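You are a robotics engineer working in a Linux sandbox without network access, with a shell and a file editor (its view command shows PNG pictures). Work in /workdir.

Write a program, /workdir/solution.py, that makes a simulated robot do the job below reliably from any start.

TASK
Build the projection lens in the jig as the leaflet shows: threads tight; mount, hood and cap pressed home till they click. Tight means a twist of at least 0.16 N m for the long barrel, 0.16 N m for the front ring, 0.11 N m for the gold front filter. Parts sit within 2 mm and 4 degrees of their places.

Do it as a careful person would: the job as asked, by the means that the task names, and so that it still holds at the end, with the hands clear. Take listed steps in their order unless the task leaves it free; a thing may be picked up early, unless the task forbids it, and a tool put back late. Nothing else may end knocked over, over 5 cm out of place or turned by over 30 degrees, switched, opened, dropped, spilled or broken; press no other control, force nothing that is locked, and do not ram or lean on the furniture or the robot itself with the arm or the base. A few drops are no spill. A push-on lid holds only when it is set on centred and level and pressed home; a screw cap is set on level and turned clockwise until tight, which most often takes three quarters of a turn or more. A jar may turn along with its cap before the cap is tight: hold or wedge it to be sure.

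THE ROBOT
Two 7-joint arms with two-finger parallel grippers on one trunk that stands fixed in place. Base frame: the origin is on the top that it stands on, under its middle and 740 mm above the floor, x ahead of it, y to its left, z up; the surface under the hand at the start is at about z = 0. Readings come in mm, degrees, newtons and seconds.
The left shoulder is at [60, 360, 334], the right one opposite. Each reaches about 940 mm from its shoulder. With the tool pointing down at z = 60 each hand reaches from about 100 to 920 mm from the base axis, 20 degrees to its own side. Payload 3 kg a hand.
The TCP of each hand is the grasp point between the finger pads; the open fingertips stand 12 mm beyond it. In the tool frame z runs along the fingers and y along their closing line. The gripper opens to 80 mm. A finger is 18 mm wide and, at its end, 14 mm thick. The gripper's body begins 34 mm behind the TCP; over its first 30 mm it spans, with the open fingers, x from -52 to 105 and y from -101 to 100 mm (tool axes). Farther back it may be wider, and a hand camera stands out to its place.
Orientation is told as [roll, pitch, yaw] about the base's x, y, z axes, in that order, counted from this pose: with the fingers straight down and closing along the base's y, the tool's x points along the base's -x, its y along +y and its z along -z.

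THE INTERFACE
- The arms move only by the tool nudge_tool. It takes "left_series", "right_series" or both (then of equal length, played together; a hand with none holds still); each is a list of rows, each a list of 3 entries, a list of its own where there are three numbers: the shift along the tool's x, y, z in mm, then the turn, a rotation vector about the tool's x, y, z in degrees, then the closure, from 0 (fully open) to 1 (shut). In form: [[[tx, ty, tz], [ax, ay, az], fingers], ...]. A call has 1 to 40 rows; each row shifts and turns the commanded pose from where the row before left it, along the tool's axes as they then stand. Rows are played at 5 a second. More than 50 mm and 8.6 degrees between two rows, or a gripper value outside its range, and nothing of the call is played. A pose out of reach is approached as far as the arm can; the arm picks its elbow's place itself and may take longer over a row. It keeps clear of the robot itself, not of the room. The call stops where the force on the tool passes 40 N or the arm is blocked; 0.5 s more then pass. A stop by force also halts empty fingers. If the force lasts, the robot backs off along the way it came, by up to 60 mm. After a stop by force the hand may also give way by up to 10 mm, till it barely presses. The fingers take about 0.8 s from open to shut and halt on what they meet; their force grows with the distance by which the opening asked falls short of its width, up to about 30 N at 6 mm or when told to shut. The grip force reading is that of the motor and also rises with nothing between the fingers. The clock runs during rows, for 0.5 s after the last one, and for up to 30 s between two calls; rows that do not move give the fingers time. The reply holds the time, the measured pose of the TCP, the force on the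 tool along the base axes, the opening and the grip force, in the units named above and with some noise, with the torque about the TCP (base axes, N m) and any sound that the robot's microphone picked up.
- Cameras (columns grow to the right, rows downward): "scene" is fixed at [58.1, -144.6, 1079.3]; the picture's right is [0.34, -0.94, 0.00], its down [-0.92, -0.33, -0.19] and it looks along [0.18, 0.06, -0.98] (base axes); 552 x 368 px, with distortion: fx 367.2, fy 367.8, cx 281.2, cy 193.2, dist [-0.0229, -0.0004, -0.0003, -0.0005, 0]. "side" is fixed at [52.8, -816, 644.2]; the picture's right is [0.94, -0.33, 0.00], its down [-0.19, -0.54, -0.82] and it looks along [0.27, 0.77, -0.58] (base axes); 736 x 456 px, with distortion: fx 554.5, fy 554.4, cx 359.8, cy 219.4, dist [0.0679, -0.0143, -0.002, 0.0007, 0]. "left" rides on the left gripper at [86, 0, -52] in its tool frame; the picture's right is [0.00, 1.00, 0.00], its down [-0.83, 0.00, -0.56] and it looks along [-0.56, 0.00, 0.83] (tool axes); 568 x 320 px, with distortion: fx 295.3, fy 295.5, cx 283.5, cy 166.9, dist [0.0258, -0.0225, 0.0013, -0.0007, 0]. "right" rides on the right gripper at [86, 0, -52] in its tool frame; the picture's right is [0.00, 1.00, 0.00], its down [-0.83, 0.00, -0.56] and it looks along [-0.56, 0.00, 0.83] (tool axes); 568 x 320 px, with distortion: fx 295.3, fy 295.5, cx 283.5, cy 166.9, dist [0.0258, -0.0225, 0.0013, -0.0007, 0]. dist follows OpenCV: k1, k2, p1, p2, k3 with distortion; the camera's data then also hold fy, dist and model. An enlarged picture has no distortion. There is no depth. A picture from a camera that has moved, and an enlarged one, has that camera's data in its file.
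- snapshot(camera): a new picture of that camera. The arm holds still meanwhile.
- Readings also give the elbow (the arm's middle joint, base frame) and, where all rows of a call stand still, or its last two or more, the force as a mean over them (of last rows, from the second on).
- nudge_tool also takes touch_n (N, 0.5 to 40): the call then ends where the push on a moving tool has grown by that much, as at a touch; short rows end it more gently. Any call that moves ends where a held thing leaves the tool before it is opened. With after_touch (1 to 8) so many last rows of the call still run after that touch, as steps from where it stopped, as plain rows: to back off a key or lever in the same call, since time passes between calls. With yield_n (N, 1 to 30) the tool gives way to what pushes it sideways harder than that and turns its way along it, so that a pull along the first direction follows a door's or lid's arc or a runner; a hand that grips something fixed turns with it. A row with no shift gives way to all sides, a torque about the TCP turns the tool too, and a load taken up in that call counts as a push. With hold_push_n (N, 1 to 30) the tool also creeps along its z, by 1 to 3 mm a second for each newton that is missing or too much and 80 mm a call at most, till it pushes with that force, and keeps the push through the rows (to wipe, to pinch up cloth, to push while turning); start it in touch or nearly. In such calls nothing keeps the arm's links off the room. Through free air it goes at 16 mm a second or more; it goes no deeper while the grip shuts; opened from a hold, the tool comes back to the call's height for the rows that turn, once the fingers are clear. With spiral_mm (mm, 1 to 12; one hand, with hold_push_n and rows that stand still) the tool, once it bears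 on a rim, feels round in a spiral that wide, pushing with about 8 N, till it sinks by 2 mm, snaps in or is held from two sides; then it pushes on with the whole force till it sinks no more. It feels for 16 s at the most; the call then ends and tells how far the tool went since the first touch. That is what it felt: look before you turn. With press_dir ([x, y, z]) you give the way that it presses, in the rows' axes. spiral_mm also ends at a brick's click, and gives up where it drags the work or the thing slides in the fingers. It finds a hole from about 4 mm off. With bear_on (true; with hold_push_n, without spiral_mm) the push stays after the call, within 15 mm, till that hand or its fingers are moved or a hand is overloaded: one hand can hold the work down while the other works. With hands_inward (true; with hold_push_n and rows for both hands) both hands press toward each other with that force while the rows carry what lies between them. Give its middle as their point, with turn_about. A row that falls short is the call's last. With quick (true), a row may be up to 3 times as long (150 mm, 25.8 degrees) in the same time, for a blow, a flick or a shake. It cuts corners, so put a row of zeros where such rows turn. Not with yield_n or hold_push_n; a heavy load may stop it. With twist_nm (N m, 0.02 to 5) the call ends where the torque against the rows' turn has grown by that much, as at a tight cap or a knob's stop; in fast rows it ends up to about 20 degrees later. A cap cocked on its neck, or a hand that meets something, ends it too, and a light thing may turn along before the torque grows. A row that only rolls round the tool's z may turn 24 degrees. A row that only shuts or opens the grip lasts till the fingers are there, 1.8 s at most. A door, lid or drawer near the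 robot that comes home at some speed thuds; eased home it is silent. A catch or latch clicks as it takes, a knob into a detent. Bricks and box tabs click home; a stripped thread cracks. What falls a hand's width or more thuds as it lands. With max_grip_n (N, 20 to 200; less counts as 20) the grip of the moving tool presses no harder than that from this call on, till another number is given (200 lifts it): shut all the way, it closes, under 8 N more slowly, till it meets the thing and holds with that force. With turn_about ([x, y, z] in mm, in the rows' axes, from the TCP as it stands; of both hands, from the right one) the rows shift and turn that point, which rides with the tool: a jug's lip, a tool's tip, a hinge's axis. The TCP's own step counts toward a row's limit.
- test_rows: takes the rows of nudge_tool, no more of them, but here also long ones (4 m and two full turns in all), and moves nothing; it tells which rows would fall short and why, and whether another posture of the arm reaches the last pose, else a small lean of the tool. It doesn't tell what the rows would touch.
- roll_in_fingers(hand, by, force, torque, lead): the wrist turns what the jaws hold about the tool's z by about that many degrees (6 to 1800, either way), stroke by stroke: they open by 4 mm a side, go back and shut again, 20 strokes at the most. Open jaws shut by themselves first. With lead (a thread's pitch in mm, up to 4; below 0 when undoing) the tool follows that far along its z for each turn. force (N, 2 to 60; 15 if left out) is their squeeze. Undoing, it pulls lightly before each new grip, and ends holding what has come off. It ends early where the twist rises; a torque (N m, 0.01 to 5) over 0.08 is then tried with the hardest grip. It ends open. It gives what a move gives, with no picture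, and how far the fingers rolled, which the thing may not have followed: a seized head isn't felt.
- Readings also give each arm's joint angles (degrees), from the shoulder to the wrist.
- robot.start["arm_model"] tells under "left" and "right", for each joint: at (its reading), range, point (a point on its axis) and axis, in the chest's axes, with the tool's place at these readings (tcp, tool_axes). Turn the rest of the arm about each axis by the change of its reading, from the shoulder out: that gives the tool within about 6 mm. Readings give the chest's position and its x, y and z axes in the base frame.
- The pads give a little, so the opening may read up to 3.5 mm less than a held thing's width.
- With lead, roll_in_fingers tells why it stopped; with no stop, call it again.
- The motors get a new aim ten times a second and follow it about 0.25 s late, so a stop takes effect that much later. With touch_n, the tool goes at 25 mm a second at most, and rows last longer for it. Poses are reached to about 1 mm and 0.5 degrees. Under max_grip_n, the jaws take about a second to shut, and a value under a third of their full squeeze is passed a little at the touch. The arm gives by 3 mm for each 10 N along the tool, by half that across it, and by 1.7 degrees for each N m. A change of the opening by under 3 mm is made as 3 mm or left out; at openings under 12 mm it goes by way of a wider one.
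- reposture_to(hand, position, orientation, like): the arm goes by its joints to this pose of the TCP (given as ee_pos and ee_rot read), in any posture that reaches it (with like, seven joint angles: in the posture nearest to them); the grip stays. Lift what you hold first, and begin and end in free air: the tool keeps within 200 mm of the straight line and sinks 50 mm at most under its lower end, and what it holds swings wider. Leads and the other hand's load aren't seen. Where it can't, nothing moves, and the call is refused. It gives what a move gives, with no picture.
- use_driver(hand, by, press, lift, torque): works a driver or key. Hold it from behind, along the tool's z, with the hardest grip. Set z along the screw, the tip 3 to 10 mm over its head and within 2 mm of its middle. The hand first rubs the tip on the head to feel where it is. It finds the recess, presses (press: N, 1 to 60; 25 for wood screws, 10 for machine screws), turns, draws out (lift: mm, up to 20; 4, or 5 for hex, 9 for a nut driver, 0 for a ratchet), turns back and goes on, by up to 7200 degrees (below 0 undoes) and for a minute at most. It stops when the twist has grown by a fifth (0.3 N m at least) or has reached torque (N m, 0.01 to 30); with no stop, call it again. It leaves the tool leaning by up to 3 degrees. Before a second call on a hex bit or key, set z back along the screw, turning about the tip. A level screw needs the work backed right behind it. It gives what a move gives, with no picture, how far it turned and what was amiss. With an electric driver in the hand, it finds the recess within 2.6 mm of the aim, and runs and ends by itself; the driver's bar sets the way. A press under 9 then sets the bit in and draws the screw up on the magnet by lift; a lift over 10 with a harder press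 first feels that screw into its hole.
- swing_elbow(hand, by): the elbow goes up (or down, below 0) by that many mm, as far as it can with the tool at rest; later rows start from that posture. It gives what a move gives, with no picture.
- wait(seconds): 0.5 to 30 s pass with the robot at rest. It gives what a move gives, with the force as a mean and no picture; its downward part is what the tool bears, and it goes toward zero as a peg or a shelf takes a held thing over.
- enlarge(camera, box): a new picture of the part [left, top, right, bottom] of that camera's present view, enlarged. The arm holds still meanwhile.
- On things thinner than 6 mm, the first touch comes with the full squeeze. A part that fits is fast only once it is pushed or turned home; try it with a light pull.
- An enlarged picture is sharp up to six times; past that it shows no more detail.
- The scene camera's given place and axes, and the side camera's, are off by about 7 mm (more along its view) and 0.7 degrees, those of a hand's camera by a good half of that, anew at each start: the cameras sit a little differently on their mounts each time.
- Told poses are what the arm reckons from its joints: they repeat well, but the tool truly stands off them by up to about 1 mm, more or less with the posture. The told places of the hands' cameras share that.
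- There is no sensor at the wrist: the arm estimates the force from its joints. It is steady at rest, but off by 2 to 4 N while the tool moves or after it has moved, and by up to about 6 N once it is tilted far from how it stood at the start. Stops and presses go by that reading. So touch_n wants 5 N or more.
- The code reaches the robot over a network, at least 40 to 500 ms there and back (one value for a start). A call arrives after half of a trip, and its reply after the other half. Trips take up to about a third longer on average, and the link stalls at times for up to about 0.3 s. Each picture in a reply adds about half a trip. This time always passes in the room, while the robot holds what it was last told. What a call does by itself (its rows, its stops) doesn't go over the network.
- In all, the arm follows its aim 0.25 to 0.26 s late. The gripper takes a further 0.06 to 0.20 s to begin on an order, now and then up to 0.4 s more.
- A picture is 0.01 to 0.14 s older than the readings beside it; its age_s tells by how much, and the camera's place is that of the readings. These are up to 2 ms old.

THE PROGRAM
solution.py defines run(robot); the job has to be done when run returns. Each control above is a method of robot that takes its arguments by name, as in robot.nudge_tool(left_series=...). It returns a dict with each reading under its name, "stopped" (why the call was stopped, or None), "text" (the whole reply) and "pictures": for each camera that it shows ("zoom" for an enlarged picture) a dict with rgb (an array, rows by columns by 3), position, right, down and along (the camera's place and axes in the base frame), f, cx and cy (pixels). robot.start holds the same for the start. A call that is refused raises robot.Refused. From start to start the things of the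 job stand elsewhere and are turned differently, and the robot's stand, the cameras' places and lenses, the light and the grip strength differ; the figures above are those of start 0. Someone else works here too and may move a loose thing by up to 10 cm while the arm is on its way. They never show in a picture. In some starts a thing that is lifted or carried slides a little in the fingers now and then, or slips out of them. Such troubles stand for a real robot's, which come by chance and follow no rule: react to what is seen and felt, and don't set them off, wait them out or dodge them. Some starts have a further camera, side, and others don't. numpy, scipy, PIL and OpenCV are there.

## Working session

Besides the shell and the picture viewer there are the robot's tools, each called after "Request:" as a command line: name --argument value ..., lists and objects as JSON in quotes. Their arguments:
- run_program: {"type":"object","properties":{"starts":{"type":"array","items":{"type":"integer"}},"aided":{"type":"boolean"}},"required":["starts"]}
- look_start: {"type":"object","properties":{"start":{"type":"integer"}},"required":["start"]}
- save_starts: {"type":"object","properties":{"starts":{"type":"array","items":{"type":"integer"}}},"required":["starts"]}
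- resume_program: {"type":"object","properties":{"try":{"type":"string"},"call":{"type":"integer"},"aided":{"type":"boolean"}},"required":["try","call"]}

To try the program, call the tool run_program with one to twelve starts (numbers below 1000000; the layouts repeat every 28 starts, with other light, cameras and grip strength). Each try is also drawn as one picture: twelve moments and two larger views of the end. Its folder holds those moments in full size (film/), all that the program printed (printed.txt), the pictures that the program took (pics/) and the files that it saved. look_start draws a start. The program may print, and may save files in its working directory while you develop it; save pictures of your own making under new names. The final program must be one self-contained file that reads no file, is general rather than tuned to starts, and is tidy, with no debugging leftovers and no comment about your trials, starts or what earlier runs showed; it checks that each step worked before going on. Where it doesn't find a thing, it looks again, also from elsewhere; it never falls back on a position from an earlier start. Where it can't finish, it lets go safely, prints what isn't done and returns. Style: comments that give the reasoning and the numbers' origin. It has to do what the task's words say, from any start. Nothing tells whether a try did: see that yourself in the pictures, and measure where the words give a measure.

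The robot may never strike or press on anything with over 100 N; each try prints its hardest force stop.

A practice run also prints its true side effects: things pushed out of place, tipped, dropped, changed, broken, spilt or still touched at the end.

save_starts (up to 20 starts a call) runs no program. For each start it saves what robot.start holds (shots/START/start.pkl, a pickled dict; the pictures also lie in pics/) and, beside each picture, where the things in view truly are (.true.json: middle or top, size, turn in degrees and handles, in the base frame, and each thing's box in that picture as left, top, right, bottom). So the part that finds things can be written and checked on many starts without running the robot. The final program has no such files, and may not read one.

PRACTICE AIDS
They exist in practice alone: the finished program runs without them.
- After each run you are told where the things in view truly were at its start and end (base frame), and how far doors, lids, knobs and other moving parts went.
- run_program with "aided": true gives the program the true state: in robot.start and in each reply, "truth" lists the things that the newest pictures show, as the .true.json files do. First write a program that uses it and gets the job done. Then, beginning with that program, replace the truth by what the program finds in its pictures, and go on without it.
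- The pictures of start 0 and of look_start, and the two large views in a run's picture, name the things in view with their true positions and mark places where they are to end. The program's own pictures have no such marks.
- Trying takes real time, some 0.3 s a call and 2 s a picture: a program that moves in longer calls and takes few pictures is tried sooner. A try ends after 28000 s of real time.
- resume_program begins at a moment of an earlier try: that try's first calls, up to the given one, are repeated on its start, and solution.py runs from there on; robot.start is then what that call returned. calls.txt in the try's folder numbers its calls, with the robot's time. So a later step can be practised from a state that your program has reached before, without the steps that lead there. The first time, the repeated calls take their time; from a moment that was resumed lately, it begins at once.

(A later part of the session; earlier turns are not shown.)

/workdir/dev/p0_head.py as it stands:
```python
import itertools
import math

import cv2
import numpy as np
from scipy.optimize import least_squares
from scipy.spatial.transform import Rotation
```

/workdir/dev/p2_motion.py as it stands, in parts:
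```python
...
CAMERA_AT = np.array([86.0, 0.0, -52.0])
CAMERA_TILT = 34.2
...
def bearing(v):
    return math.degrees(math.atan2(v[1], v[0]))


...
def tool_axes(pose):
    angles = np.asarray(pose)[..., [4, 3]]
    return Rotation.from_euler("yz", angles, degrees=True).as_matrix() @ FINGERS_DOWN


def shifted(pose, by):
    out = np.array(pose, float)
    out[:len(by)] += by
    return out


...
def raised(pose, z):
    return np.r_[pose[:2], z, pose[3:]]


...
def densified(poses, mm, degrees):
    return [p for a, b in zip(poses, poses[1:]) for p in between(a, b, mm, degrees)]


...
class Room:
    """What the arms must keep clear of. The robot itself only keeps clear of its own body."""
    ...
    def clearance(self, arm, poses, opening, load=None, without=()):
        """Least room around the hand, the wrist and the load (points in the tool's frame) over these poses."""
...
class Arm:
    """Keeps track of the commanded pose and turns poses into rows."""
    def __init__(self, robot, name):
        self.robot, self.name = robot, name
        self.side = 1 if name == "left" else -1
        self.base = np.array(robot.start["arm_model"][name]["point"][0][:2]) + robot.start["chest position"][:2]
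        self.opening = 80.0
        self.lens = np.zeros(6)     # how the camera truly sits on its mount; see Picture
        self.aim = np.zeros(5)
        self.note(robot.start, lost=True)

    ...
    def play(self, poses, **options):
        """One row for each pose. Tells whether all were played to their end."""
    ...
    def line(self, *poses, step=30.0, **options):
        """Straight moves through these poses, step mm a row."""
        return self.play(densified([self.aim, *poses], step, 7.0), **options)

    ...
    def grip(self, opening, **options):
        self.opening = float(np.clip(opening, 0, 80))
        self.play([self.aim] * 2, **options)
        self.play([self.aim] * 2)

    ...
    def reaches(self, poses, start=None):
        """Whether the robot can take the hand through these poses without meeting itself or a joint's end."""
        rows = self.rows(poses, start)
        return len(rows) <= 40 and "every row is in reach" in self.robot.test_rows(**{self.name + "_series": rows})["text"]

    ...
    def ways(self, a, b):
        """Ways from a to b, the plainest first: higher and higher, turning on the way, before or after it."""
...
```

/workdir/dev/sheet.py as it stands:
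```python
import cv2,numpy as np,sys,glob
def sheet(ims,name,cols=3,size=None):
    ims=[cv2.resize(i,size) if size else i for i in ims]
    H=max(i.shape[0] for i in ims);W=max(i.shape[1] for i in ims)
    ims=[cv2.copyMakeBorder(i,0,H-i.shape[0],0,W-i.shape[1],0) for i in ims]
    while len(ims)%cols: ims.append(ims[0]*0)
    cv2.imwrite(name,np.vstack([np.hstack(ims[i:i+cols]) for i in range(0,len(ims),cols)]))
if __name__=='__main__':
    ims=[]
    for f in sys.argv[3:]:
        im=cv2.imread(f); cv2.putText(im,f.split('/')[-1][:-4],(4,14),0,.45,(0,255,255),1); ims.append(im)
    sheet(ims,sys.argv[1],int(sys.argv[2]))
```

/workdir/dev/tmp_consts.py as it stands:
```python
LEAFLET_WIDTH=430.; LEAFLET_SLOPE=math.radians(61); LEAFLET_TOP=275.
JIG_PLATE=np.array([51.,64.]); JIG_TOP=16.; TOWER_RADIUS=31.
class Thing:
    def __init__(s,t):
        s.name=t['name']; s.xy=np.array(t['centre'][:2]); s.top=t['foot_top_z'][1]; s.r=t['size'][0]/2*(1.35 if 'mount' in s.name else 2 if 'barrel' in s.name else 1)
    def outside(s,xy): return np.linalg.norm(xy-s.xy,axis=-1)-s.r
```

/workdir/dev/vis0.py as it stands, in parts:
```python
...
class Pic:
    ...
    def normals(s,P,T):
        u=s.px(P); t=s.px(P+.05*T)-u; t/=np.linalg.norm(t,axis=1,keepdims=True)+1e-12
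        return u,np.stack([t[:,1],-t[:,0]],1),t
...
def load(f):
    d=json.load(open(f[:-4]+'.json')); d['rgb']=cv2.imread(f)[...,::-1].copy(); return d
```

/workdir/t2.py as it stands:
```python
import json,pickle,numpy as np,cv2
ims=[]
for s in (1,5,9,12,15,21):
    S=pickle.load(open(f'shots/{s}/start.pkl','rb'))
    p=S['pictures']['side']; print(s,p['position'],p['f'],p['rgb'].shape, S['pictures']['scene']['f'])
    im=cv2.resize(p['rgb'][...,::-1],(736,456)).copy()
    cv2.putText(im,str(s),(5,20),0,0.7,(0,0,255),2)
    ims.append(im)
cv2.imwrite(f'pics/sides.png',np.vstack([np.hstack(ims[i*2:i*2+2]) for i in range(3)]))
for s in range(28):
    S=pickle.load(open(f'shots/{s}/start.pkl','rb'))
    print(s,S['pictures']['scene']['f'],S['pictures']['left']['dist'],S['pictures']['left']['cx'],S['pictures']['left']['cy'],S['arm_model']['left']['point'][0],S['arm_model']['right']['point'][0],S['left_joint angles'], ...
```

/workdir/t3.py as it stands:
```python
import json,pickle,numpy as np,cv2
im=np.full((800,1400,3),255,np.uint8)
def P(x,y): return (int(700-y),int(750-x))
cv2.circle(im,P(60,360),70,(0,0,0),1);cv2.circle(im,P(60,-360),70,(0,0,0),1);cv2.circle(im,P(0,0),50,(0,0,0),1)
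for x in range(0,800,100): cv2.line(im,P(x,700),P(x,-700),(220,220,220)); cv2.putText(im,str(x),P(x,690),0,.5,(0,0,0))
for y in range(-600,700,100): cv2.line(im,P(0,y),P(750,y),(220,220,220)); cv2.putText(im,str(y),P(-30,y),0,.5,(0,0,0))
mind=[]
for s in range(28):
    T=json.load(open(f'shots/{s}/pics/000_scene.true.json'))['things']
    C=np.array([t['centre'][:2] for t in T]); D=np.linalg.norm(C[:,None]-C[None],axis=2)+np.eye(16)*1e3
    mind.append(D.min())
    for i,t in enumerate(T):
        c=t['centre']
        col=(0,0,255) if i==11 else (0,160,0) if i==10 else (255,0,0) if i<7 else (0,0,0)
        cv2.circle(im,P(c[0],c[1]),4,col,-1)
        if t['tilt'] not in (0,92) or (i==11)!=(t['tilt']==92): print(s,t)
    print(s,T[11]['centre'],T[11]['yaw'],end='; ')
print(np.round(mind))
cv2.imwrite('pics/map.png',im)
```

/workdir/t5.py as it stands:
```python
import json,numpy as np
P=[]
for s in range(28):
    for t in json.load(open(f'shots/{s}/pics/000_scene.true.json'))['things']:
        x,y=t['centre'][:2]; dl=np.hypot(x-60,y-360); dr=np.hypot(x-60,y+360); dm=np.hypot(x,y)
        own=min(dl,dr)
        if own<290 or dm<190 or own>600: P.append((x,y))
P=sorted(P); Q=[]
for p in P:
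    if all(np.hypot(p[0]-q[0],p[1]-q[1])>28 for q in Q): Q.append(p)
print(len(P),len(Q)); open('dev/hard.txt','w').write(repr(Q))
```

View /workdir/pics/a.png

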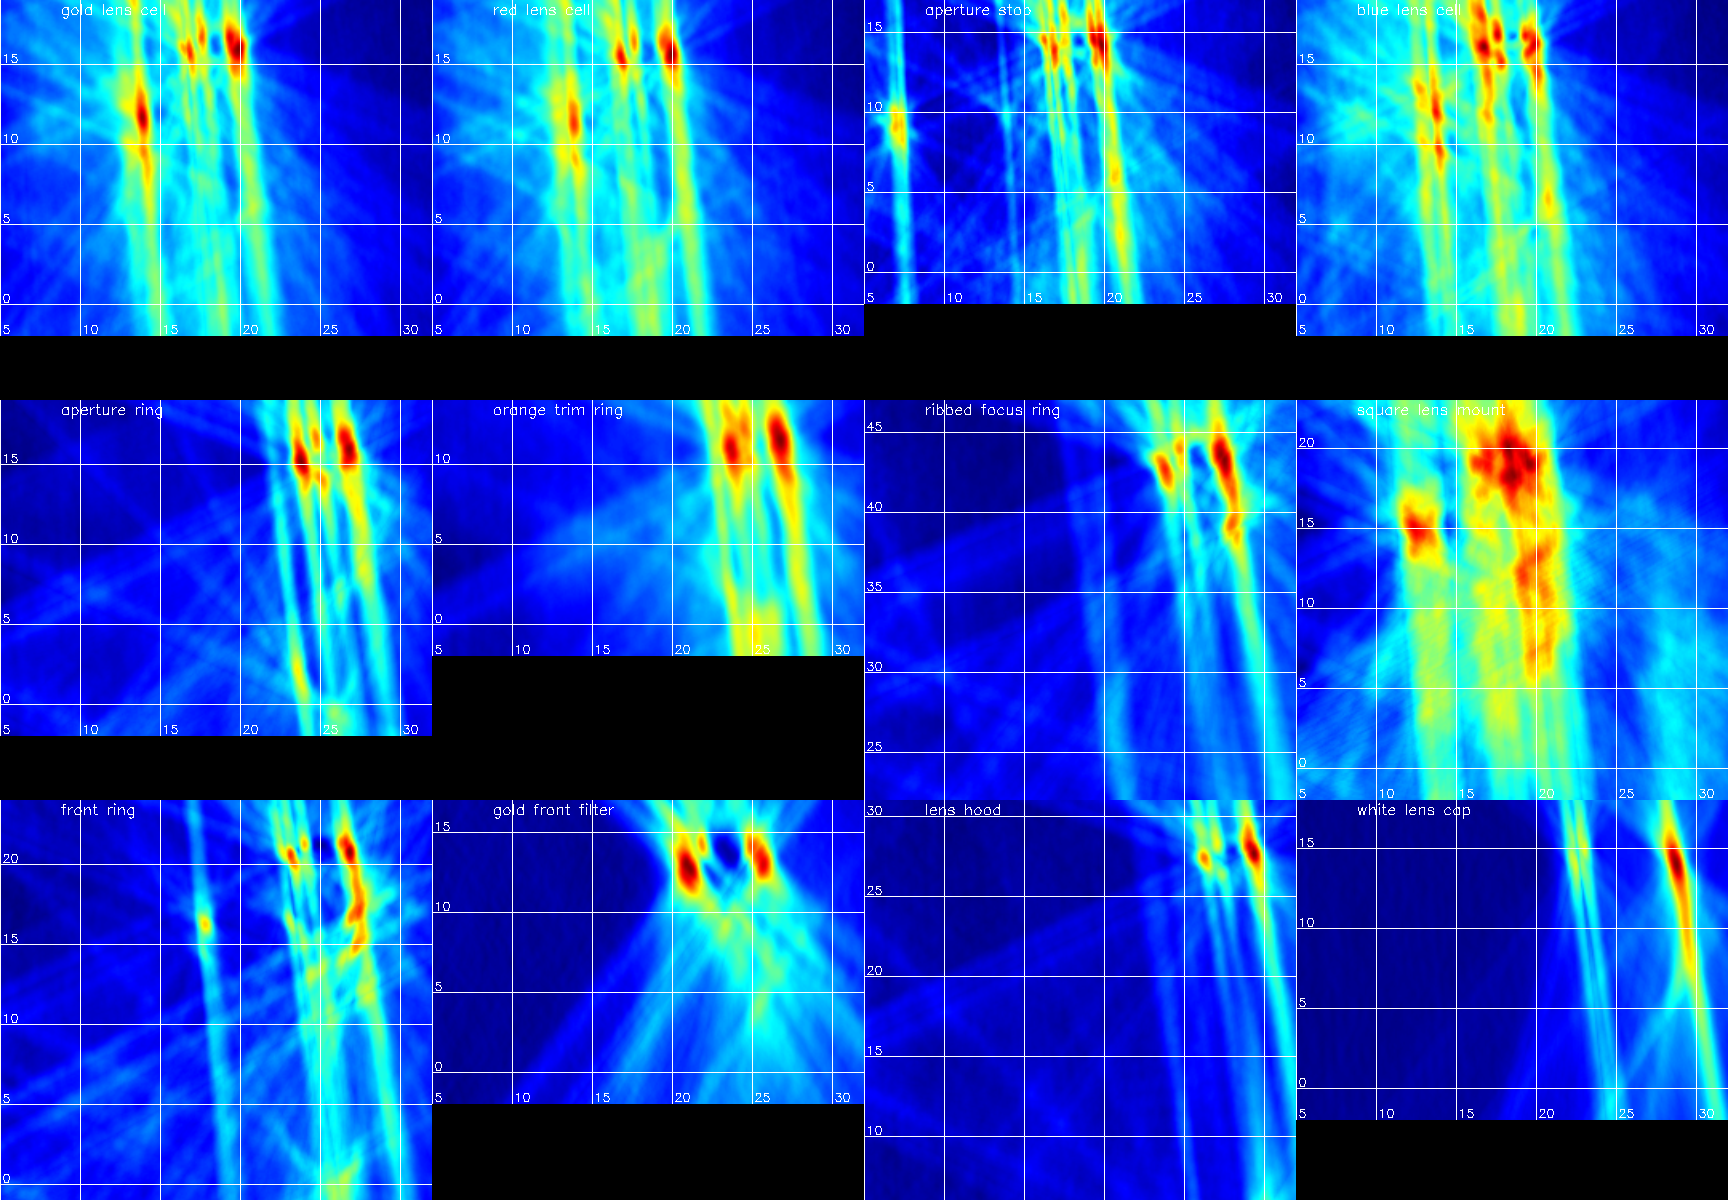

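```bash
cd /workdir && mkdir -p old && mv t1.* t2.py t3.py t4*.py t5.py old/ && cp solution.py old/geo_collect.py && cat > dev/p3_vision.py <<'E'


# --------------------------------------------------------------------------- pictures

class Picture:
    """An enlarged picture (these have no distortion) and the camera that took it."""

    def __init__(self, data, lens):
        self.rgb = data["rgb"].astype(np.float32)
        self.size = np.array(self.rgb.shape[1::-1])
        self.f, self.centre = data["f"], np.array([data["cx"], data["cy"]])
        self.told_place = np.array(data["position"], float)
        self.told_axes = Rotation.from_matrix(np.array([data["right"], data["down"], data["along"]], float).T).as_matrix()
        self.slopes = {}
        self.correct(lens)

    def correct(self, lens):
        """lens: the camera's shift (mm) and turn (degrees) from its told place, in its own axes."""
        self.place = self.told_place + self.told_axes @ lens[:3]
        self.axes = self.told_axes @ Rotation.from_rotvec(lens[3:], degrees=True).as_matrix()

    def pixel(self, points):
        q = (np.asarray(points, float) - self.place) @ self.axes
        return self.centre + self.f * q[..., :2] / np.maximum(q[..., 2:], 1.0)

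    def on_plane(self, pixels, z):
        flat = (np.asarray(pixels, float) - self.centre) / self.f
        ray = np.concatenate([flat, np.ones(flat.shape[:-1] + (1,))], -1) @ self.axes.T
        return self.place + ray * (z - self.place[2]) / np.minimum(ray[..., 2:], -1e-3)

    def scale(self, point):
        """Pixels per mm at that point."""
        return self.f / max(1.0, (np.asarray(point) - self.place) @ self.axes[:, 2])

    def shows(self, pixels, margin=2):
        return ((pixels > margin) & (pixels < self.size - 1 - margin)).all(-1)

    def sample(self, pixels, image=None):
        image = self.rgb if image is None else image
        flat = pixels.reshape(-1, 2).astype(np.float32)
        rows = np.resize(flat, (math.ceil(len(flat) / 1024), 1024, 2))
        values = cv2.remap(image, rows, None, cv2.INTER_LINEAR, borderMode=cv2.BORDER_REPLICATE)
        return values.reshape(-1, 3)[:len(flat)].reshape(pixels.shape[:-1] + (3,))

    def slope(self, points, tangents, blur):
        """Change of each colour across the edges through these points; zero outside the picture. It is taken
        on a log scale, so that shade and colour cast matter little, and times the blur, so that a step reads
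        alike at any blur."""
        if blur not in self.slopes:
            smooth = cv2.GaussianBlur(np.log(self.rgb + 25), (0, 0), blur)
            self.slopes[blur] = [cv2.Sobel(smooth, cv2.CV_32F, *order) * (blur / 8) for order in ((1, 0), (0, 1))]
        pixels = self.pixel(points)
        along = self.pixel(points + 0.1 * tangents) - pixels
        along /= np.linalg.norm(along, axis=-1, keepdims=True) + 1e-9
        across, down = (self.sample(pixels, image) for image in self.slopes[blur])
        return (across * along[..., 1:] - down * along[..., :1]) * self.shows(pixels)[..., None]

    def edge(self, points, tangents, blur):
        """From 0 toward 1: how clearly an edge runs there. It levels off, so that no glint outweighs a faint rim."""
        strength = np.linalg.norm(self.slope(points, tangents, blur), axis=-1)
        return strength / (strength + 0.04)


def climb(score, start, steps, span=1):
    """The best parameters near start, on a lattice of these steps. score takes many sets of them at once."""
    moves = np.array(sorted(itertools.product(range(-span, span + 1), repeat=len(start)), key=np.linalg.norm)) * steps
    for _ in range(8):
        scores = score(start + moves)
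        if scores.argmax() == 0:
            break
        start = start + moves[scores.argmax()]
    return start, scores.max()


def circle(radius, z, count=72):
    """Points and tangents of a circle around the z axis."""
    angle = np.arange(count) * 2 * math.pi / count
    out = np.stack([np.cos(angle), np.sin(angle), 0 * angle], 1)
    return radius * out + [0, 0, z], np.cross([0, 0, 1.0], out)


def square(half_x, half_y, z, part=0.8, count=14):
    """Points and tangents of the middle part of a rectangle's four sides, and their outward normals."""
    out = np.repeat([[1.0, 0, 0], [0, 1, 0], [-1, 0, 0], [0, -1, 0]], count, 0)
    tangents = np.cross([0, 0, 1.0], out)
    along = np.tile(np.linspace(-part, part, count), 4)[:, None]
    return (out + along * tangents) * [half_x, half_y, 0] + [0, 0, z], tangents, out


def about_z(degrees):
    return Rotation.from_euler("z", np.asarray(degrees, float)[..., None], degrees=True).as_matrix()
E
cat > dev/x_common.py <<'E'

import pickle
LOG=open('log.txt','w')
def log(*a):
    print(*[np.round(x,2).tolist() if isinstance(x,np.ndarray) else round(x,2) if isinstance(x,float) else x for x in a],file=LOG,flush=True)
def travel(room,arm,goal,load=None,without=(),need=6):
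    for way in itertools.islice(arm.ways(arm.aim,goal),12):
        if room.clearance(arm,densified([arm.aim]+way,20,10),arm.opening,load,without)>need and arm.reaches(way):
            return arm.line(*way,step=45)
    log('no way',goal); return False
def view(target,dist,yaw,lean):
    R=tool_axes([0,0,0,yaw,lean]); a=math.radians(CAMERA_TILT-6)
    return np.r_[np.array(target)-R@(CAMERA_AT+dist*np.array([-math.sin(a),0,math.cos(a)])),yaw,lean]
SHOTS=[]
def zoomat(arm,c,half,tag=None):
    q=arm.axes.T@(np.array(c,float)-arm.at)-CAMERA_AT; a=math.radians(CAMERA_TILT)
    z=q@[-math.sin(a),0,math.cos(a)]; u=283.5+295.3*q[1]/z; v=166.9+295.3*(q@[-math.cos(a),0,-math.sin(a)])/z
    hh=min(159,max(27,half*295.3/z)); w=hh*568/320
    u=np.clip(u,w,568-w); v=np.clip(v,hh,320-hh)
    d=arm.robot.enlarge(camera=arm.name,box=[int(u-w),int(v-hh),int(u+w),int(v+hh)])
    p=Picture(d['pictures']['zoom'],arm.lens); p.truth=d.get('truth')
    if tag: SHOTS.append(dict(tag=tag,arm=arm.name,data=d['pictures']['zoom'],lens=arm.lens,at=arm.at,axes=arm.axes,truth=p.truth)); pickle.dump(SHOTS,open('shots.pkl','wb'))
    return p
RIM={'cell':[(19.9,15.8),(19.3,16.5),(17.6,16.5),(16.8,15.6),(13.8,11.6)],'spacer':[(19.9,13.8),(19.3,14.5),(17.6,14.5),(16.8,13.6)],'stop':[(19.9,13.8),(19.3,14.5),(16.8,13.6),(6.9,9.3)],
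 'aperture ring':[(23.8,15.2),(26.8,15.7)],'orange':[(23.7,10.8),(26.8,11.2)],'focus':[(27.5,43.3),(23.8,42.7)],'mount':[(19.9,19.3),(17.6,20),(16.8,19.2),(12.5,15)],
 'front ring':[(26.8,20.8),(23.1,20.5),(17.8,16.3)],'filter':[(20.9,13),(25.7,13)],'hood':[(29.3,27.7),(26.2,27.4)],'cap':[(28.7,14.1),(22.7,14.6)],'barrel':[(23.3,94.5),(18,94.5)]}
def rim_of(name): return [v for k,v in RIM.items() if k in name][0]
def fit_rim(p,name,xyz,free_z=False):
    P,T=map(np.vstack,zip(*[circle(r,z) for r,z in rim_of(name)])); x=np.array(xyz,float)[:3 if free_z else 2]
    for blur,st,span in((3,1.,3),(2,.5,1),(1,.25,1),(1,.08,1)):
        x,s=climb(lambda X:p.edge(P+(X if free_z else np.c_[X,np.full(len(X),xyz[2])])[:,None],T,blur).mean(1),x,st,span)
    return x,s
def fit_yaw(p,xyz,yaw):
    P,T,_=square(27,27,5); x=np.array([yaw],float)
    for blur,st,span in((3,1.,4),(1,.3,2),(1,.1,1)):
        x,s=climb(lambda X:p.edge(P@about_z(X[:,0]).transpose(0,2,1)+xyz,T@about_z(X[:,0]).transpose(0,2,1),blur).mean(1),x,st,span)
    return x[0]
def st(arm,tag):
    r=arm.reply; log(tag,'t',r['time_s'],'at',arm.at,'aim',arm.aim,'F',arm.force,'Tq',r[arm.name+'_torque'],'w',arm.width,'|',r['stopped'],'|',extra(r['text']))
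def extra(t):
    keys=('time_s','left_','right_','chest')
    return ' / '.join(l for l in t.split('\n') if l.strip() and not l.startswith(keys))[:400]
E
cat > dev/x_a.py <<'E'
def run(robot):
    L,R=Arm(robot,'left'),Arm(robot,'right'); room=Room(); room.wall=775; room.leaflet=np.array([572,-115,0.]); room.jig=np.array([388,-119,0.])
    T=robot.start['truth']; room.things=[Thing(t) for t in T]; R.lens=np.array([1.6,-3.12,-8.,-.31,.24,-.3]); J=np.array([388.15,-119.3])
    for t in T: log(t['name'],t['centre'],t['yaw'])
    L.line(np.array([500,480,350,0,0.])); R.line(np.array([500,-480,350,0,0.]))
    a=R
    def look(th,yaw,z=0):
        for lean in (20,10,0):
            if travel(room,a,view([*th.xy,z+10],170,yaw,lean)): break
        p=zoomat(a,[*th.xy,z+10],45,'look '+th.name); xy,s=fit_rim(p,th.name,[*th.xy,z]); log('fit',th.name,xy,xy-th.xy,s); th.xy=xy; return p
    def pick(th,yaw,z,w):
        a.opening=w+14; g=np.r_[th.xy,z,yaw,0]
        log('clear',room.clearance(a,g,a.opening,without=[th]))
        assert travel(room,a,raised(g,70)); a.line(raised(g,z+20)); st(a,'above'); a.line(g,step=8); st(a,'down')
        a.grip(0); st(a,'grip'); room.things.remove(th)
        a.line(raised(g,max(75,room.tower+z+20))); st(a,'up'); zoomat(a,a.at+a.axes@[10,0,5],35,'held '+th.name)
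    def side_look(tag):
        c=a.at+[0,0,-8]; L.line(view(c,150,-60,-42)+[0,0,80,0,0],view(c,150,-60,-42)); zoomat(L,c,35,tag); L.line(shifted(L.aim,[0,200,120]))
    m=[t for t in room.things if 'mount' in t.name][0]; myaw=[t['yaw'] for t in T if 'mount' in t['name']][0]
    p=look(m,60); myaw=fit_yaw(p,np.r_[m.xy,0],myaw); log('yaw',myaw)
    yaw=myaw+90*round((70-myaw)/90)
    pick(m,yaw,19.,40)
    g=np.r_[J,29.,90-.1,0]
    assert travel(room,a,raised(g,70)); a.line(raised(g,38)); st(a,'hover'); zoomat(a,[*(J+[0,-15]),18],45,'hover mount')
    for z in (36,35): a.line(raised(g,z)); st(a,'z')
    a.line(raised(g,26),touch_n=6,step=2); st(a,'touch'); zoomat(a,[*(J+[0,-15]),18],45,'touch mount')
    for f in (10,20,30):
        a.play([a.aim]*8,hold_push_n=f); st(a,'push %d'%f)
    a.grip(54); st(a,'open'); a.line(raised(a.aim,80)); room.tower=30
    travel(room,a,view([*J,20],170,90,15)); p=zoomat(a,[*J,20],45,'placed mount'); log('placed',*fit_rim(p,'mount',[*J,10],True),fit_yaw(p,np.r_[J,10],0))
    base=25.
    for name in ('gold lens','spacer','red lens'):
        th=[t for t in room.things if name in t.name][0]
        az=bearing(th.xy-a.base); yaw=max(np.arange(az-30,az+120,15),key=lambda y:min(12,room.clearance(a,np.r_[th.xy,15,y,0],54,without=[th]))-abs(y-az-30)/100)
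        look(th,yaw); pick(th,yaw,15.,40)
        g=np.r_[J,base+15,80,0]
        assert travel(room,a,raised(g,g[2]+35)); a.line(raised(g,g[2]+10)); st(a,'hover'); zoomat(a,[*(J+[0,-10]),base+10],35,'hover '+name)
        a.line(raised(g,g[2]+7)); st(a,'z'); a.line(raised(g,g[2]-4),touch_n=6,step=2); st(a,'touch')
        a.play([a.aim]*8,hold_push_n=6); st(a,'push'); zoomat(a,[*(J+[0,-10]),base+10],35,'touch '+name)
        a.grip(54); st(a,'open'); a.line(raised(a.aim,a.aim[2]+50)); room.tower=base+th.top
        travel(room,a,view([*J,base+10],170,80,10)); p=zoomat(a,[*J,base+10],35,'placed '+name); x,s=fit_rim(p,th.name,[*J,base],True); log('placed',x,s)
        base+=11.5 if 'lens' in name else 9.5
E
cat > dev/mk.sh <<'E'
#!/bin/sh
cd /workdir/dev; cat p0_head.py tmp_consts.py p2_motion.py p3_vision.py x_common.py "$@" > ../solution.py; python3 -m py_compile ../solution.py
E
chmod +x dev/mk.sh; dev/mk.sh x_a.py
```

```text
(no output)
```

Request:
run_program --starts '[33]' --aided true

```text
start 33: the program ran to its end; ended at 124 s after 105 calls; force stops 1, the hardest at 74 N; side effects: none; picture: runs/012_start33/film.png
truly, at the start (base frame, mm): gold lens cell middle [229.0, -87.0, 8.0], turned -90.0 degrees; spacer ring middle [562.0, 160.0, 7.0], turned 148.0 degrees; red lens cell middle [430.0, 59.0, 8.0], turned 163.0 degrees; aperture stop middle [375.0, -4.0, 7.0], turned 90.0 degrees; green lens cell middle [523.0, 35.0, 8.0], turned 75.0 degrees; spacer ring middle [349.0, 310.0, 7.0], turned -61.0 degrees; blue lens cell middle [191.0, -150.0, 8.0], turned -160.0 degrees; aperture ring middle [520.0, -321.0, 8.0], turned 0.0 degrees; orange trim ring middle [269.0, -203.0, 6.0], turned -150.0 degrees; ribbed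 focus ring middle [503.0, -149.0, 22.0], turned -88.0 degrees; square lens mount middle [314.0, 176.0, 10.0], turned -9.0 degrees; long barrel middle [550.0, -536.0, 25.0], turned -131.0 degrees; front ring middle [451.0, -503.0, 10.0], turned -92.0 degrees; gold front filter middle [285.0, -371.0, 7.0], turned -166.0 degrees; lens hood middle [432.0, -339.0, 14.0], turned 39.0 degrees; white lens cap middle [328.0, -467.0, 8.0], turned -133.0 degrees
truly, at the end (base frame, mm): gold lens cell middle [390.0, -120.0, 34.0], turned -98.0 degrees; spacer ring middle [390.0, -120.0, 45.0], turned 136.0 degrees; red lens cell middle [391.0, -120.0, 56.0], turned 163.0 degrees; aperture stop middle [375.0, -4.0, 7.0], turned 90.0 degrees; green lens cell middle [523.0, 35.0, 8.0], turned 75.0 degrees; spacer ring middle [349.0, 310.0, 7.0], turned -61.0 degrees; blue lens cell middle [191.0, -150.0, 8.0], turned -160.0 degrees; aperture ring middle [520.0, -321.0, 8.0], turned 0.0 degrees; orange trim ring middle [269.0, -203.0, 6.0], turned -150.0 degrees; ribbed focus ring middle [503.0, -149.0, 22.0], turned -88.0 degrees; square lens mount middle [390.0, -120.0, 20.0], turned 0.0 degrees; long barrel middle [550.0, -536.0, 25.0], turned -131.0 degrees; front ring middle [451.0, -503.0, 10.0], turned -92.0 degrees; gold front filter middle [285.0, -371.0, 7.0], turned -166.0 degrees; lens hood middle [432.0, -339.0, 14.0], turned 39.0 degrees; white lens cap middle [328.0, -467.0, 8.0], turned -133.0 degrees
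```

```bash
cd /workdir && tail -n +17 runs/012_start33/log.txt | cut -c1-420; cat > dev/shots.py <<'E'
import sys,pickle,cv2; sys.path.insert(0,'/workdir/dev')
from sheet import sheet
S=pickle.load(open(sys.argv[1]+'/shots.pkl','rb')); keys=sys.argv[3:]; ims=[]
for s in S:
    if keys and not any(k in s['tag'] for k in keys): continue
    im=cv2.resize(s['data']['rgb'][::-1,::-1,::-1],(426,240),interpolation=cv2.INTER_AREA).copy(); cv2.putText(im,s['tag'],(4,14),0,.45,(0,255,255),1); ims.append(im)
sheet(ims,'/workdir/pics/a.png',int(sys.argv[2]))
E
python3 dev/shots.py runs/012_start33 4 held hover touch placed
```

```text
fit square lens mount [310.92, 176.25] [-3.08, 0.25] 0.81
yaw -9.2
clear 55.77
above t 17.2 at [311.4, 176.9, 39.2] aim [310.92, 176.25, 39.0, 80.8, 0.0] F [1.4, 1.9, 0.0] Tq [-0.07, 0.23, 0.1] w 54.0 | None | right joints allow a turn about the tool's z of: [170.0, -230.0]
down t 18.5 at [311.0, 176.9, 18.8] aim [310.92, 176.25, 19.0, 80.8, 0.0] F [0.5, 2.1, 0.7] Tq [-0.19, 0.05, 0.07] w 54.0 | None | right joints allow a turn about the tool's z of: [170.0, -230.0]
grip t 21.5 at [311.2, 176.8, 18.9] aim [310.92, 176.25, 19.0, 80.8, 0.0] F [0.3, 2.3, 1.3] Tq [-0.2, 0.01, 0.05] w 39.4 | None | right joints allow a turn about the tool's z of: [170.0, -230.0]
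up t 22.7 at [310.9, 176.5, 74.9] aim [310.92, 176.25, 75.0, 80.8, 0.0] F [0.3, 1.8, -0.6] Tq [-0.07, -0.05, -0.08] w 39.4 | None | right joints allow a turn about the tool's z of: [170.0, -230.0]
hover t 27.1 at [388.5, -118.6, 36.8] aim [388.15, -119.3, 38.0, 89.9, 0.0] F [-0.3, 1.4, -1.8] Tq [-0.04, 0.05, 0.08] w 39.4 | None | right joints allow a turn about the tool's z of: [220.0, -200.0]
z t 28.3 at [388.6, -118.7, 35.9] aim [388.15, -119.3, 36.0, 89.9, 0.0] F [0.1, 1.3, 1.1] Tq [-0.1, 0.06, 0.12] w 39.4 | None | right joints allow a turn about the tool's z of: [220.0, -210.0]
z t 29.2 at [388.7, -118.7, 34.6] aim [388.15, -119.3, 35.0, 89.9, 0.0] F [-1.6, 1.1, -2.0] Tq [-0.06, -0.19, 0.02] w 39.4 | None | right joints allow a turn about the tool's z of: [220.0, -210.0]
touch t 30.8 at [389.2, -118.7, 30.8] aim [389.2, -118.7, 30.8, 89.9, 0.2] F [1.0, 1.4, -0.3] Tq [0.06, 0.06, 0.01] w 39.4 | stopped in row 4 (right hand): the force on the tool changed by as much as was asked; the commanded pose now lies on the row's line, as far along as the tool got | right joints allow a turn about the tool's z of: [220.0, -210.0] / stopped in row 4 (right hand): the force on the tool changed by 
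push 10 t 33.3 at [389.2, -118.7, 30.5] aim [389.2, -118.7, 30.5, 89.8, -0.1] F [0.5, 1.4, 9.0] Tq [-0.07, 0.13, 0.09] w 39.4 | None | right joints allow a turn about the tool's z of: [220.0, -210.0]
push 20 t 35.6 at [389.5, -119.3, 29.6] aim [389.5, -119.3, 29.6, 89.9, 0.0] F [-0.8, -2.7, 20.6] Tq [-0.05, -0.03, 0.13] w 39.4 | None | right joints allow a turn about the tool's z of: [220.0, -210.0] / heard: snap
push 30 t 37.9 at [389.5, -119.3, 29.6] aim [389.5, -119.3, 29.6, 89.9, 0.0] F [-2.0, -3.7, 27.4] Tq [-0.03, 0.01, 0.11] w 39.4 | None | right joints allow a turn about the tool's z of: [220.0, -210.0]
open t 40.9 at [389.5, -119.3, 29.5] aim [389.5, -119.3, 29.6, 89.9, 0.0] F [0.4, 2.8, 1.7] Tq [-0.13, 0.0, 0.1] w 54.4 | None | right joints allow a turn about the tool's z of: [220.0, -210.0]
placed [388.15, -120.3, 11.83] 0.77 0.0
fit gold lens cell [227.08, -86.17] [-1.92, 0.83] 0.82
clear 32.0
above t 50.1 at [226.2, -85.1, 26.9] aim [227.08, -86.17, 35.0, 88.24, 0.0] F [0.1, 2.5, 1.5] Tq [-0.08, 0.08, 0.05] w 54.4 | None | right joints allow a turn about the tool's z of: [200.0, -230.0]
down t 51.5 at [225.9, -85.9, 12.0] aim [225.9, -85.9, 12.0, 88.1, 0.1] F [0.8, -0.5, 4.4] Tq [0.01, 0.43, 0.02] w 54.4 | stopped in row 3 (right hand): the force on the tool passed its limit at 74 N (the readings are from after the stop); the commanded pose is now the measured one | right joints allow a turn about the tool's z of: [200.0, -240.0] / stops so far: 1, the hardest at 74 N / stopped in row 3 (right hand)
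grip t 54.1 at [225.9, -85.9, 12.1] aim [225.9, -85.9, 12.0, 88.1, 0.1] F [0.4, 0.9, -0.3] Tq [-0.12, 0.19, 0.0] w 39.4 | None | right joints allow a turn about the tool's z of: [200.0, -240.0] / stops so far: 1, the hardest at 74 N
up t 55.8 at [227.0, -86.7, 74.6] aim [227.08, -86.17, 75.0, 88.24, 0.0] F [1.1, 0.8, -0.6] Tq [-0.05, 0.14, 0.1] w 39.4 | None | right joints allow a turn about the tool's z of: [140.0, -70.0] / stops so far: 1, the hardest at 74 N
hover t 59.1 at [387.9, -119.5, 49.8] aim [388.15, -119.3, 50.0, 80.0, 0.0] F [-0.6, 1.6, 0.1] Tq [-0.14, -0.16, 0.02] w 39.4 | None | right joints allow a turn about the tool's z of: [210.0, -210.0] / stops so far: 1, the hardest at 74 N
z t 60.3 at [388.2, -118.9, 47.2] aim [388.15, -119.3, 47.0, 80.0, 0.0] F [1.6, 2.1, 0.1] Tq [-0.22, 0.19, 0.16] w 39.4 | None | right joints allow a turn about the tool's z of: [210.0, -210.0] / stops so far: 1, the hardest at 74 N
touch t 62.0 at [388.4, -119.6, 42.0] aim [388.4, -119.6, 42.0, 79.9, 0.0] F [-1.4, 1.3, 0.9] Tq [-0.15, -0.08, 0.0] w 39.4 | stopped in row 5 (right hand): the force on the tool changed by as much as was asked; the commanded pose now lies on the row's line, as far along as the tool got | right joints allow a turn about the tool's z of: [210.0, -210.0] / stops so far: 1, the hardest at 74 N / stopped in row 5 (right 
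push t 64.3 at [388.4, -119.5, 41.8] aim [388.4, -119.5, 41.8, 79.8, 0.0] F [-2.4, 0.6, 5.2] Tq [-0.17, -0.16, -0.02] w 39.4 | None | right joints allow a turn about the tool's z of: [210.0, -210.0] / stops so far: 1, the hardest at 74 N
open t 67.3 at [388.3, -119.3, 38.9] aim [388.4, -119.5, 41.8, 79.8, 0.0] F [-0.3, 2.9, 0.4] Tq [-0.23, 0.0, 0.11] w 54.4 | None | right joints allow a turn about the tool's z of: [210.0, -210.0] / stops so far: 1, the hardest at 74 N
placed [388.23, -119.56, 26.11] 0.83
fit spacer ring [559.08, 161.33] [-2.92, 1.33] 0.76
clear 10.25
above t 77.8 at [558.4, 162.2, 33.1] aim [559.08, 161.33, 35.0, 91.01, 0.0] F [0.6, 3.3, 2.8] Tq [-0.15, 0.1, -0.14] w 54.4 | None | right joints allow a turn about the tool's z of: [180.0, -190.0] / stops so far: 1, the hardest at 74 N
down t 79.1 at [558.2, 161.9, 12.5] aim [559.08, 161.33, 15.0, 91.01, 0.0] F [0.1, 2.6, 0.3] Tq [-0.14, 0.05, 0.07] w 54.4 | None | right joints allow a turn about the tool's z of: [180.0, -190.0] / stops so far: 1, the hardest at 74 N
grip t 81.5 at [558.3, 162.0, 12.7] aim [559.08, 161.33, 15.0, 91.01, 0.0] F [0.0, 2.5, 0.4] Tq [-0.13, 0.07, 0.07] w 39.1 | None | right joints allow a turn about the tool's z of: [180.0, -190.0] / stops so far: 1, the hardest at 74 N
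up t 82.8 at [557.3, 161.8, 74.4] aim [559.08, 161.33, 77.0, 91.01, 0.0] F [-0.6, 1.4, -0.2] Tq [-0.14, 0.07, -0.15] w 39.1 | None | right joints allow a turn about the tool's z of: [180.0, -190.0] / stops so far: 1, the hardest at 74 N
hover t 87.7 at [388.6, -119.3, 58.8] aim [388.15, -119.3, 61.5, 80.0, 0.0] F [-0.5, 1.9, -0.2] Tq [-0.15, -0.07, -0.09] w 39.1 | None | right joints allow a turn about the tool's z of: [210.0, -210.0] / stops so far: 1, the hardest at 74 N
z t 88.9 at [388.0, -119.2, 55.8] aim [388.15, -119.3, 58.5, 80.0, 0.0] F [0.1, 2.7, 0.2] Tq [-0.15, 0.09, 0.09] w 39.1 | None | right joints allow a turn about the tool's z of: [210.0, -210.0] / stops so far: 1, the hardest at 74 N
touch t 90.2 at [388.5, -119.5, 54.1] aim [388.5, -119.5, 54.1, 80.2, -0.1] F [0.9, 2.5, -0.3] Tq [-0.24, 0.03, 0.14] w 39.1 | stopped in row 3 (right hand): the force on the tool changed by as much as was asked; the commanded pose now lies on the row's line, as far along as the tool got | right joints allow a turn about the tool's z of: [210.0, -210.0] / stops so far: 1, the hardest at 74 N / stopped in row 3 (right
push t 92.6 at [388.5, -118.8, 53.9] aim [388.5, -118.8, 53.9, 80.2, -0.1] F [-1.0, 2.0, 6.0] Tq [-0.33, -0.13, 0.03] w 39.1 | None | right joints allow a turn about the tool's z of: [210.0, -210.0] / stops so far: 1, the hardest at 74 N
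open t 95.5 at [388.1, -118.7, 51.6] aim [388.5, -118.8, 53.9, 80.2, -0.1] F [1.3, 2.4, 0.8] Tq [-0.17, 0.25, -0.01] w 54.1 | None | right joints allow a turn about the tool's z of: [210.0, -210.0] / stops so far: 1, the hardest at 74 N
placed [388.81, -119.3, 38.33] 0.7
fit red lens cell [427.83, 59.5] [-2.17, 0.5] 0.82
clear 29.03
above t 104.5 at [427.5, 59.7, 32.4] aim [427.83, 59.5, 35.0, 78.55, 0.0] F [0.9, 1.0, 0.8] Tq [-0.11, 0.23, -0.2] w 54.1 | None | right joints allow a turn about the tool's z of: [190.0, -220.0] / stops so far: 1, the hardest at 74 N
down t 105.8 at [427.1, 59.1, 12.6] aim [427.83, 59.5, 15.0, 78.55, 0.0] F [0.2, 1.4, 1.0] Tq [-0.05, 0.06, -0.07] w 54.1 | None | right joints allow a turn about the tool's z of: [190.0, -220.0] / stops so far: 1, the hardest at 74 N
grip t 108.4 at [427.2, 59.0, 12.5] aim [427.83, 59.5, 15.0, 78.55, 0.0] F [1.2, 2.4, 0.7] Tq [-0.14, 0.15, -0.08] w 39.1 | None | right joints allow a turn about the tool's z of: [190.0, -220.0] / stops so far: 1, the hardest at 74 N
up t 109.8 at [427.4, 58.4, 84.0] aim [427.83, 59.5, 86.5, 78.55, 0.0] F [-1.0, 1.6, -1.1] Tq [-0.05, -0.02, -0.11] w 39.1 | None | right joints allow a turn about the tool's z of: [190.0, -220.0] / stops so far: 1, the hardest at 74 N
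hover t 113.2 at [387.4, -119.7, 69.0] aim [388.15, -119.3, 71.0, 80.0, 0.0] F [-0.5, 2.0, 0.2] Tq [-0.08, -0.14, -0.06] w 39.1 | None | right joints allow a turn about the tool's z of: [210.0, -210.0] / stops so far: 1, the hardest at 74 N
z t 114.4 at [387.5, -119.8, 65.6] aim [388.15, -119.3, 68.0, 80.0, 0.0] F [0.4, 2.0, -0.6] Tq [-0.02, 0.0, -0.01] w 39.1 | None | right joints allow a turn about the tool's z of: [210.0, -210.0] / stops so far: 1, the hardest at 74 N
touch t 115.6 at [388.0, -119.9, 64.3] aim [388.0, -119.9, 64.3, 79.8, 0.1] F [0.5, 1.9, 0.2] Tq [-0.01, 0.13, 0.06] w 39.1 | stopped in row 3 (right hand): the force on the tool changed by as much as was asked; the commanded pose now lies on the row's line, as far along as the tool got | right joints allow a turn about the tool's z of: [210.0, -210.0] / stops so far: 1, the hardest at 74 N / stopped in row 3 (right 
push t 117.9 at [388.2, -119.9, 64.2] aim [388.2, -119.9, 64.2, 79.8, 0.1] F [-0.3, 1.1, 4.4] Tq [-0.03, 0.08, 0.04] w 39.1 | None | right joints allow a turn about the tool's z of: [210.0, -210.0] / stops so far: 1, the hardest at 74 N
open t 121.1 at [388.2, -119.9, 64.3] aim [388.2, -119.9, 64.2, 79.8, 0.1] F [0.9, 2.0, 0.4] Tq [-0.05, 0.21, 0.03] w 54.1 | None | right joints allow a turn about the tool's z of: [210.0, -210.0] / stops so far: 1, the hardest at 74 N
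placed [388.9, -119.22, 47.92] 0.82
```

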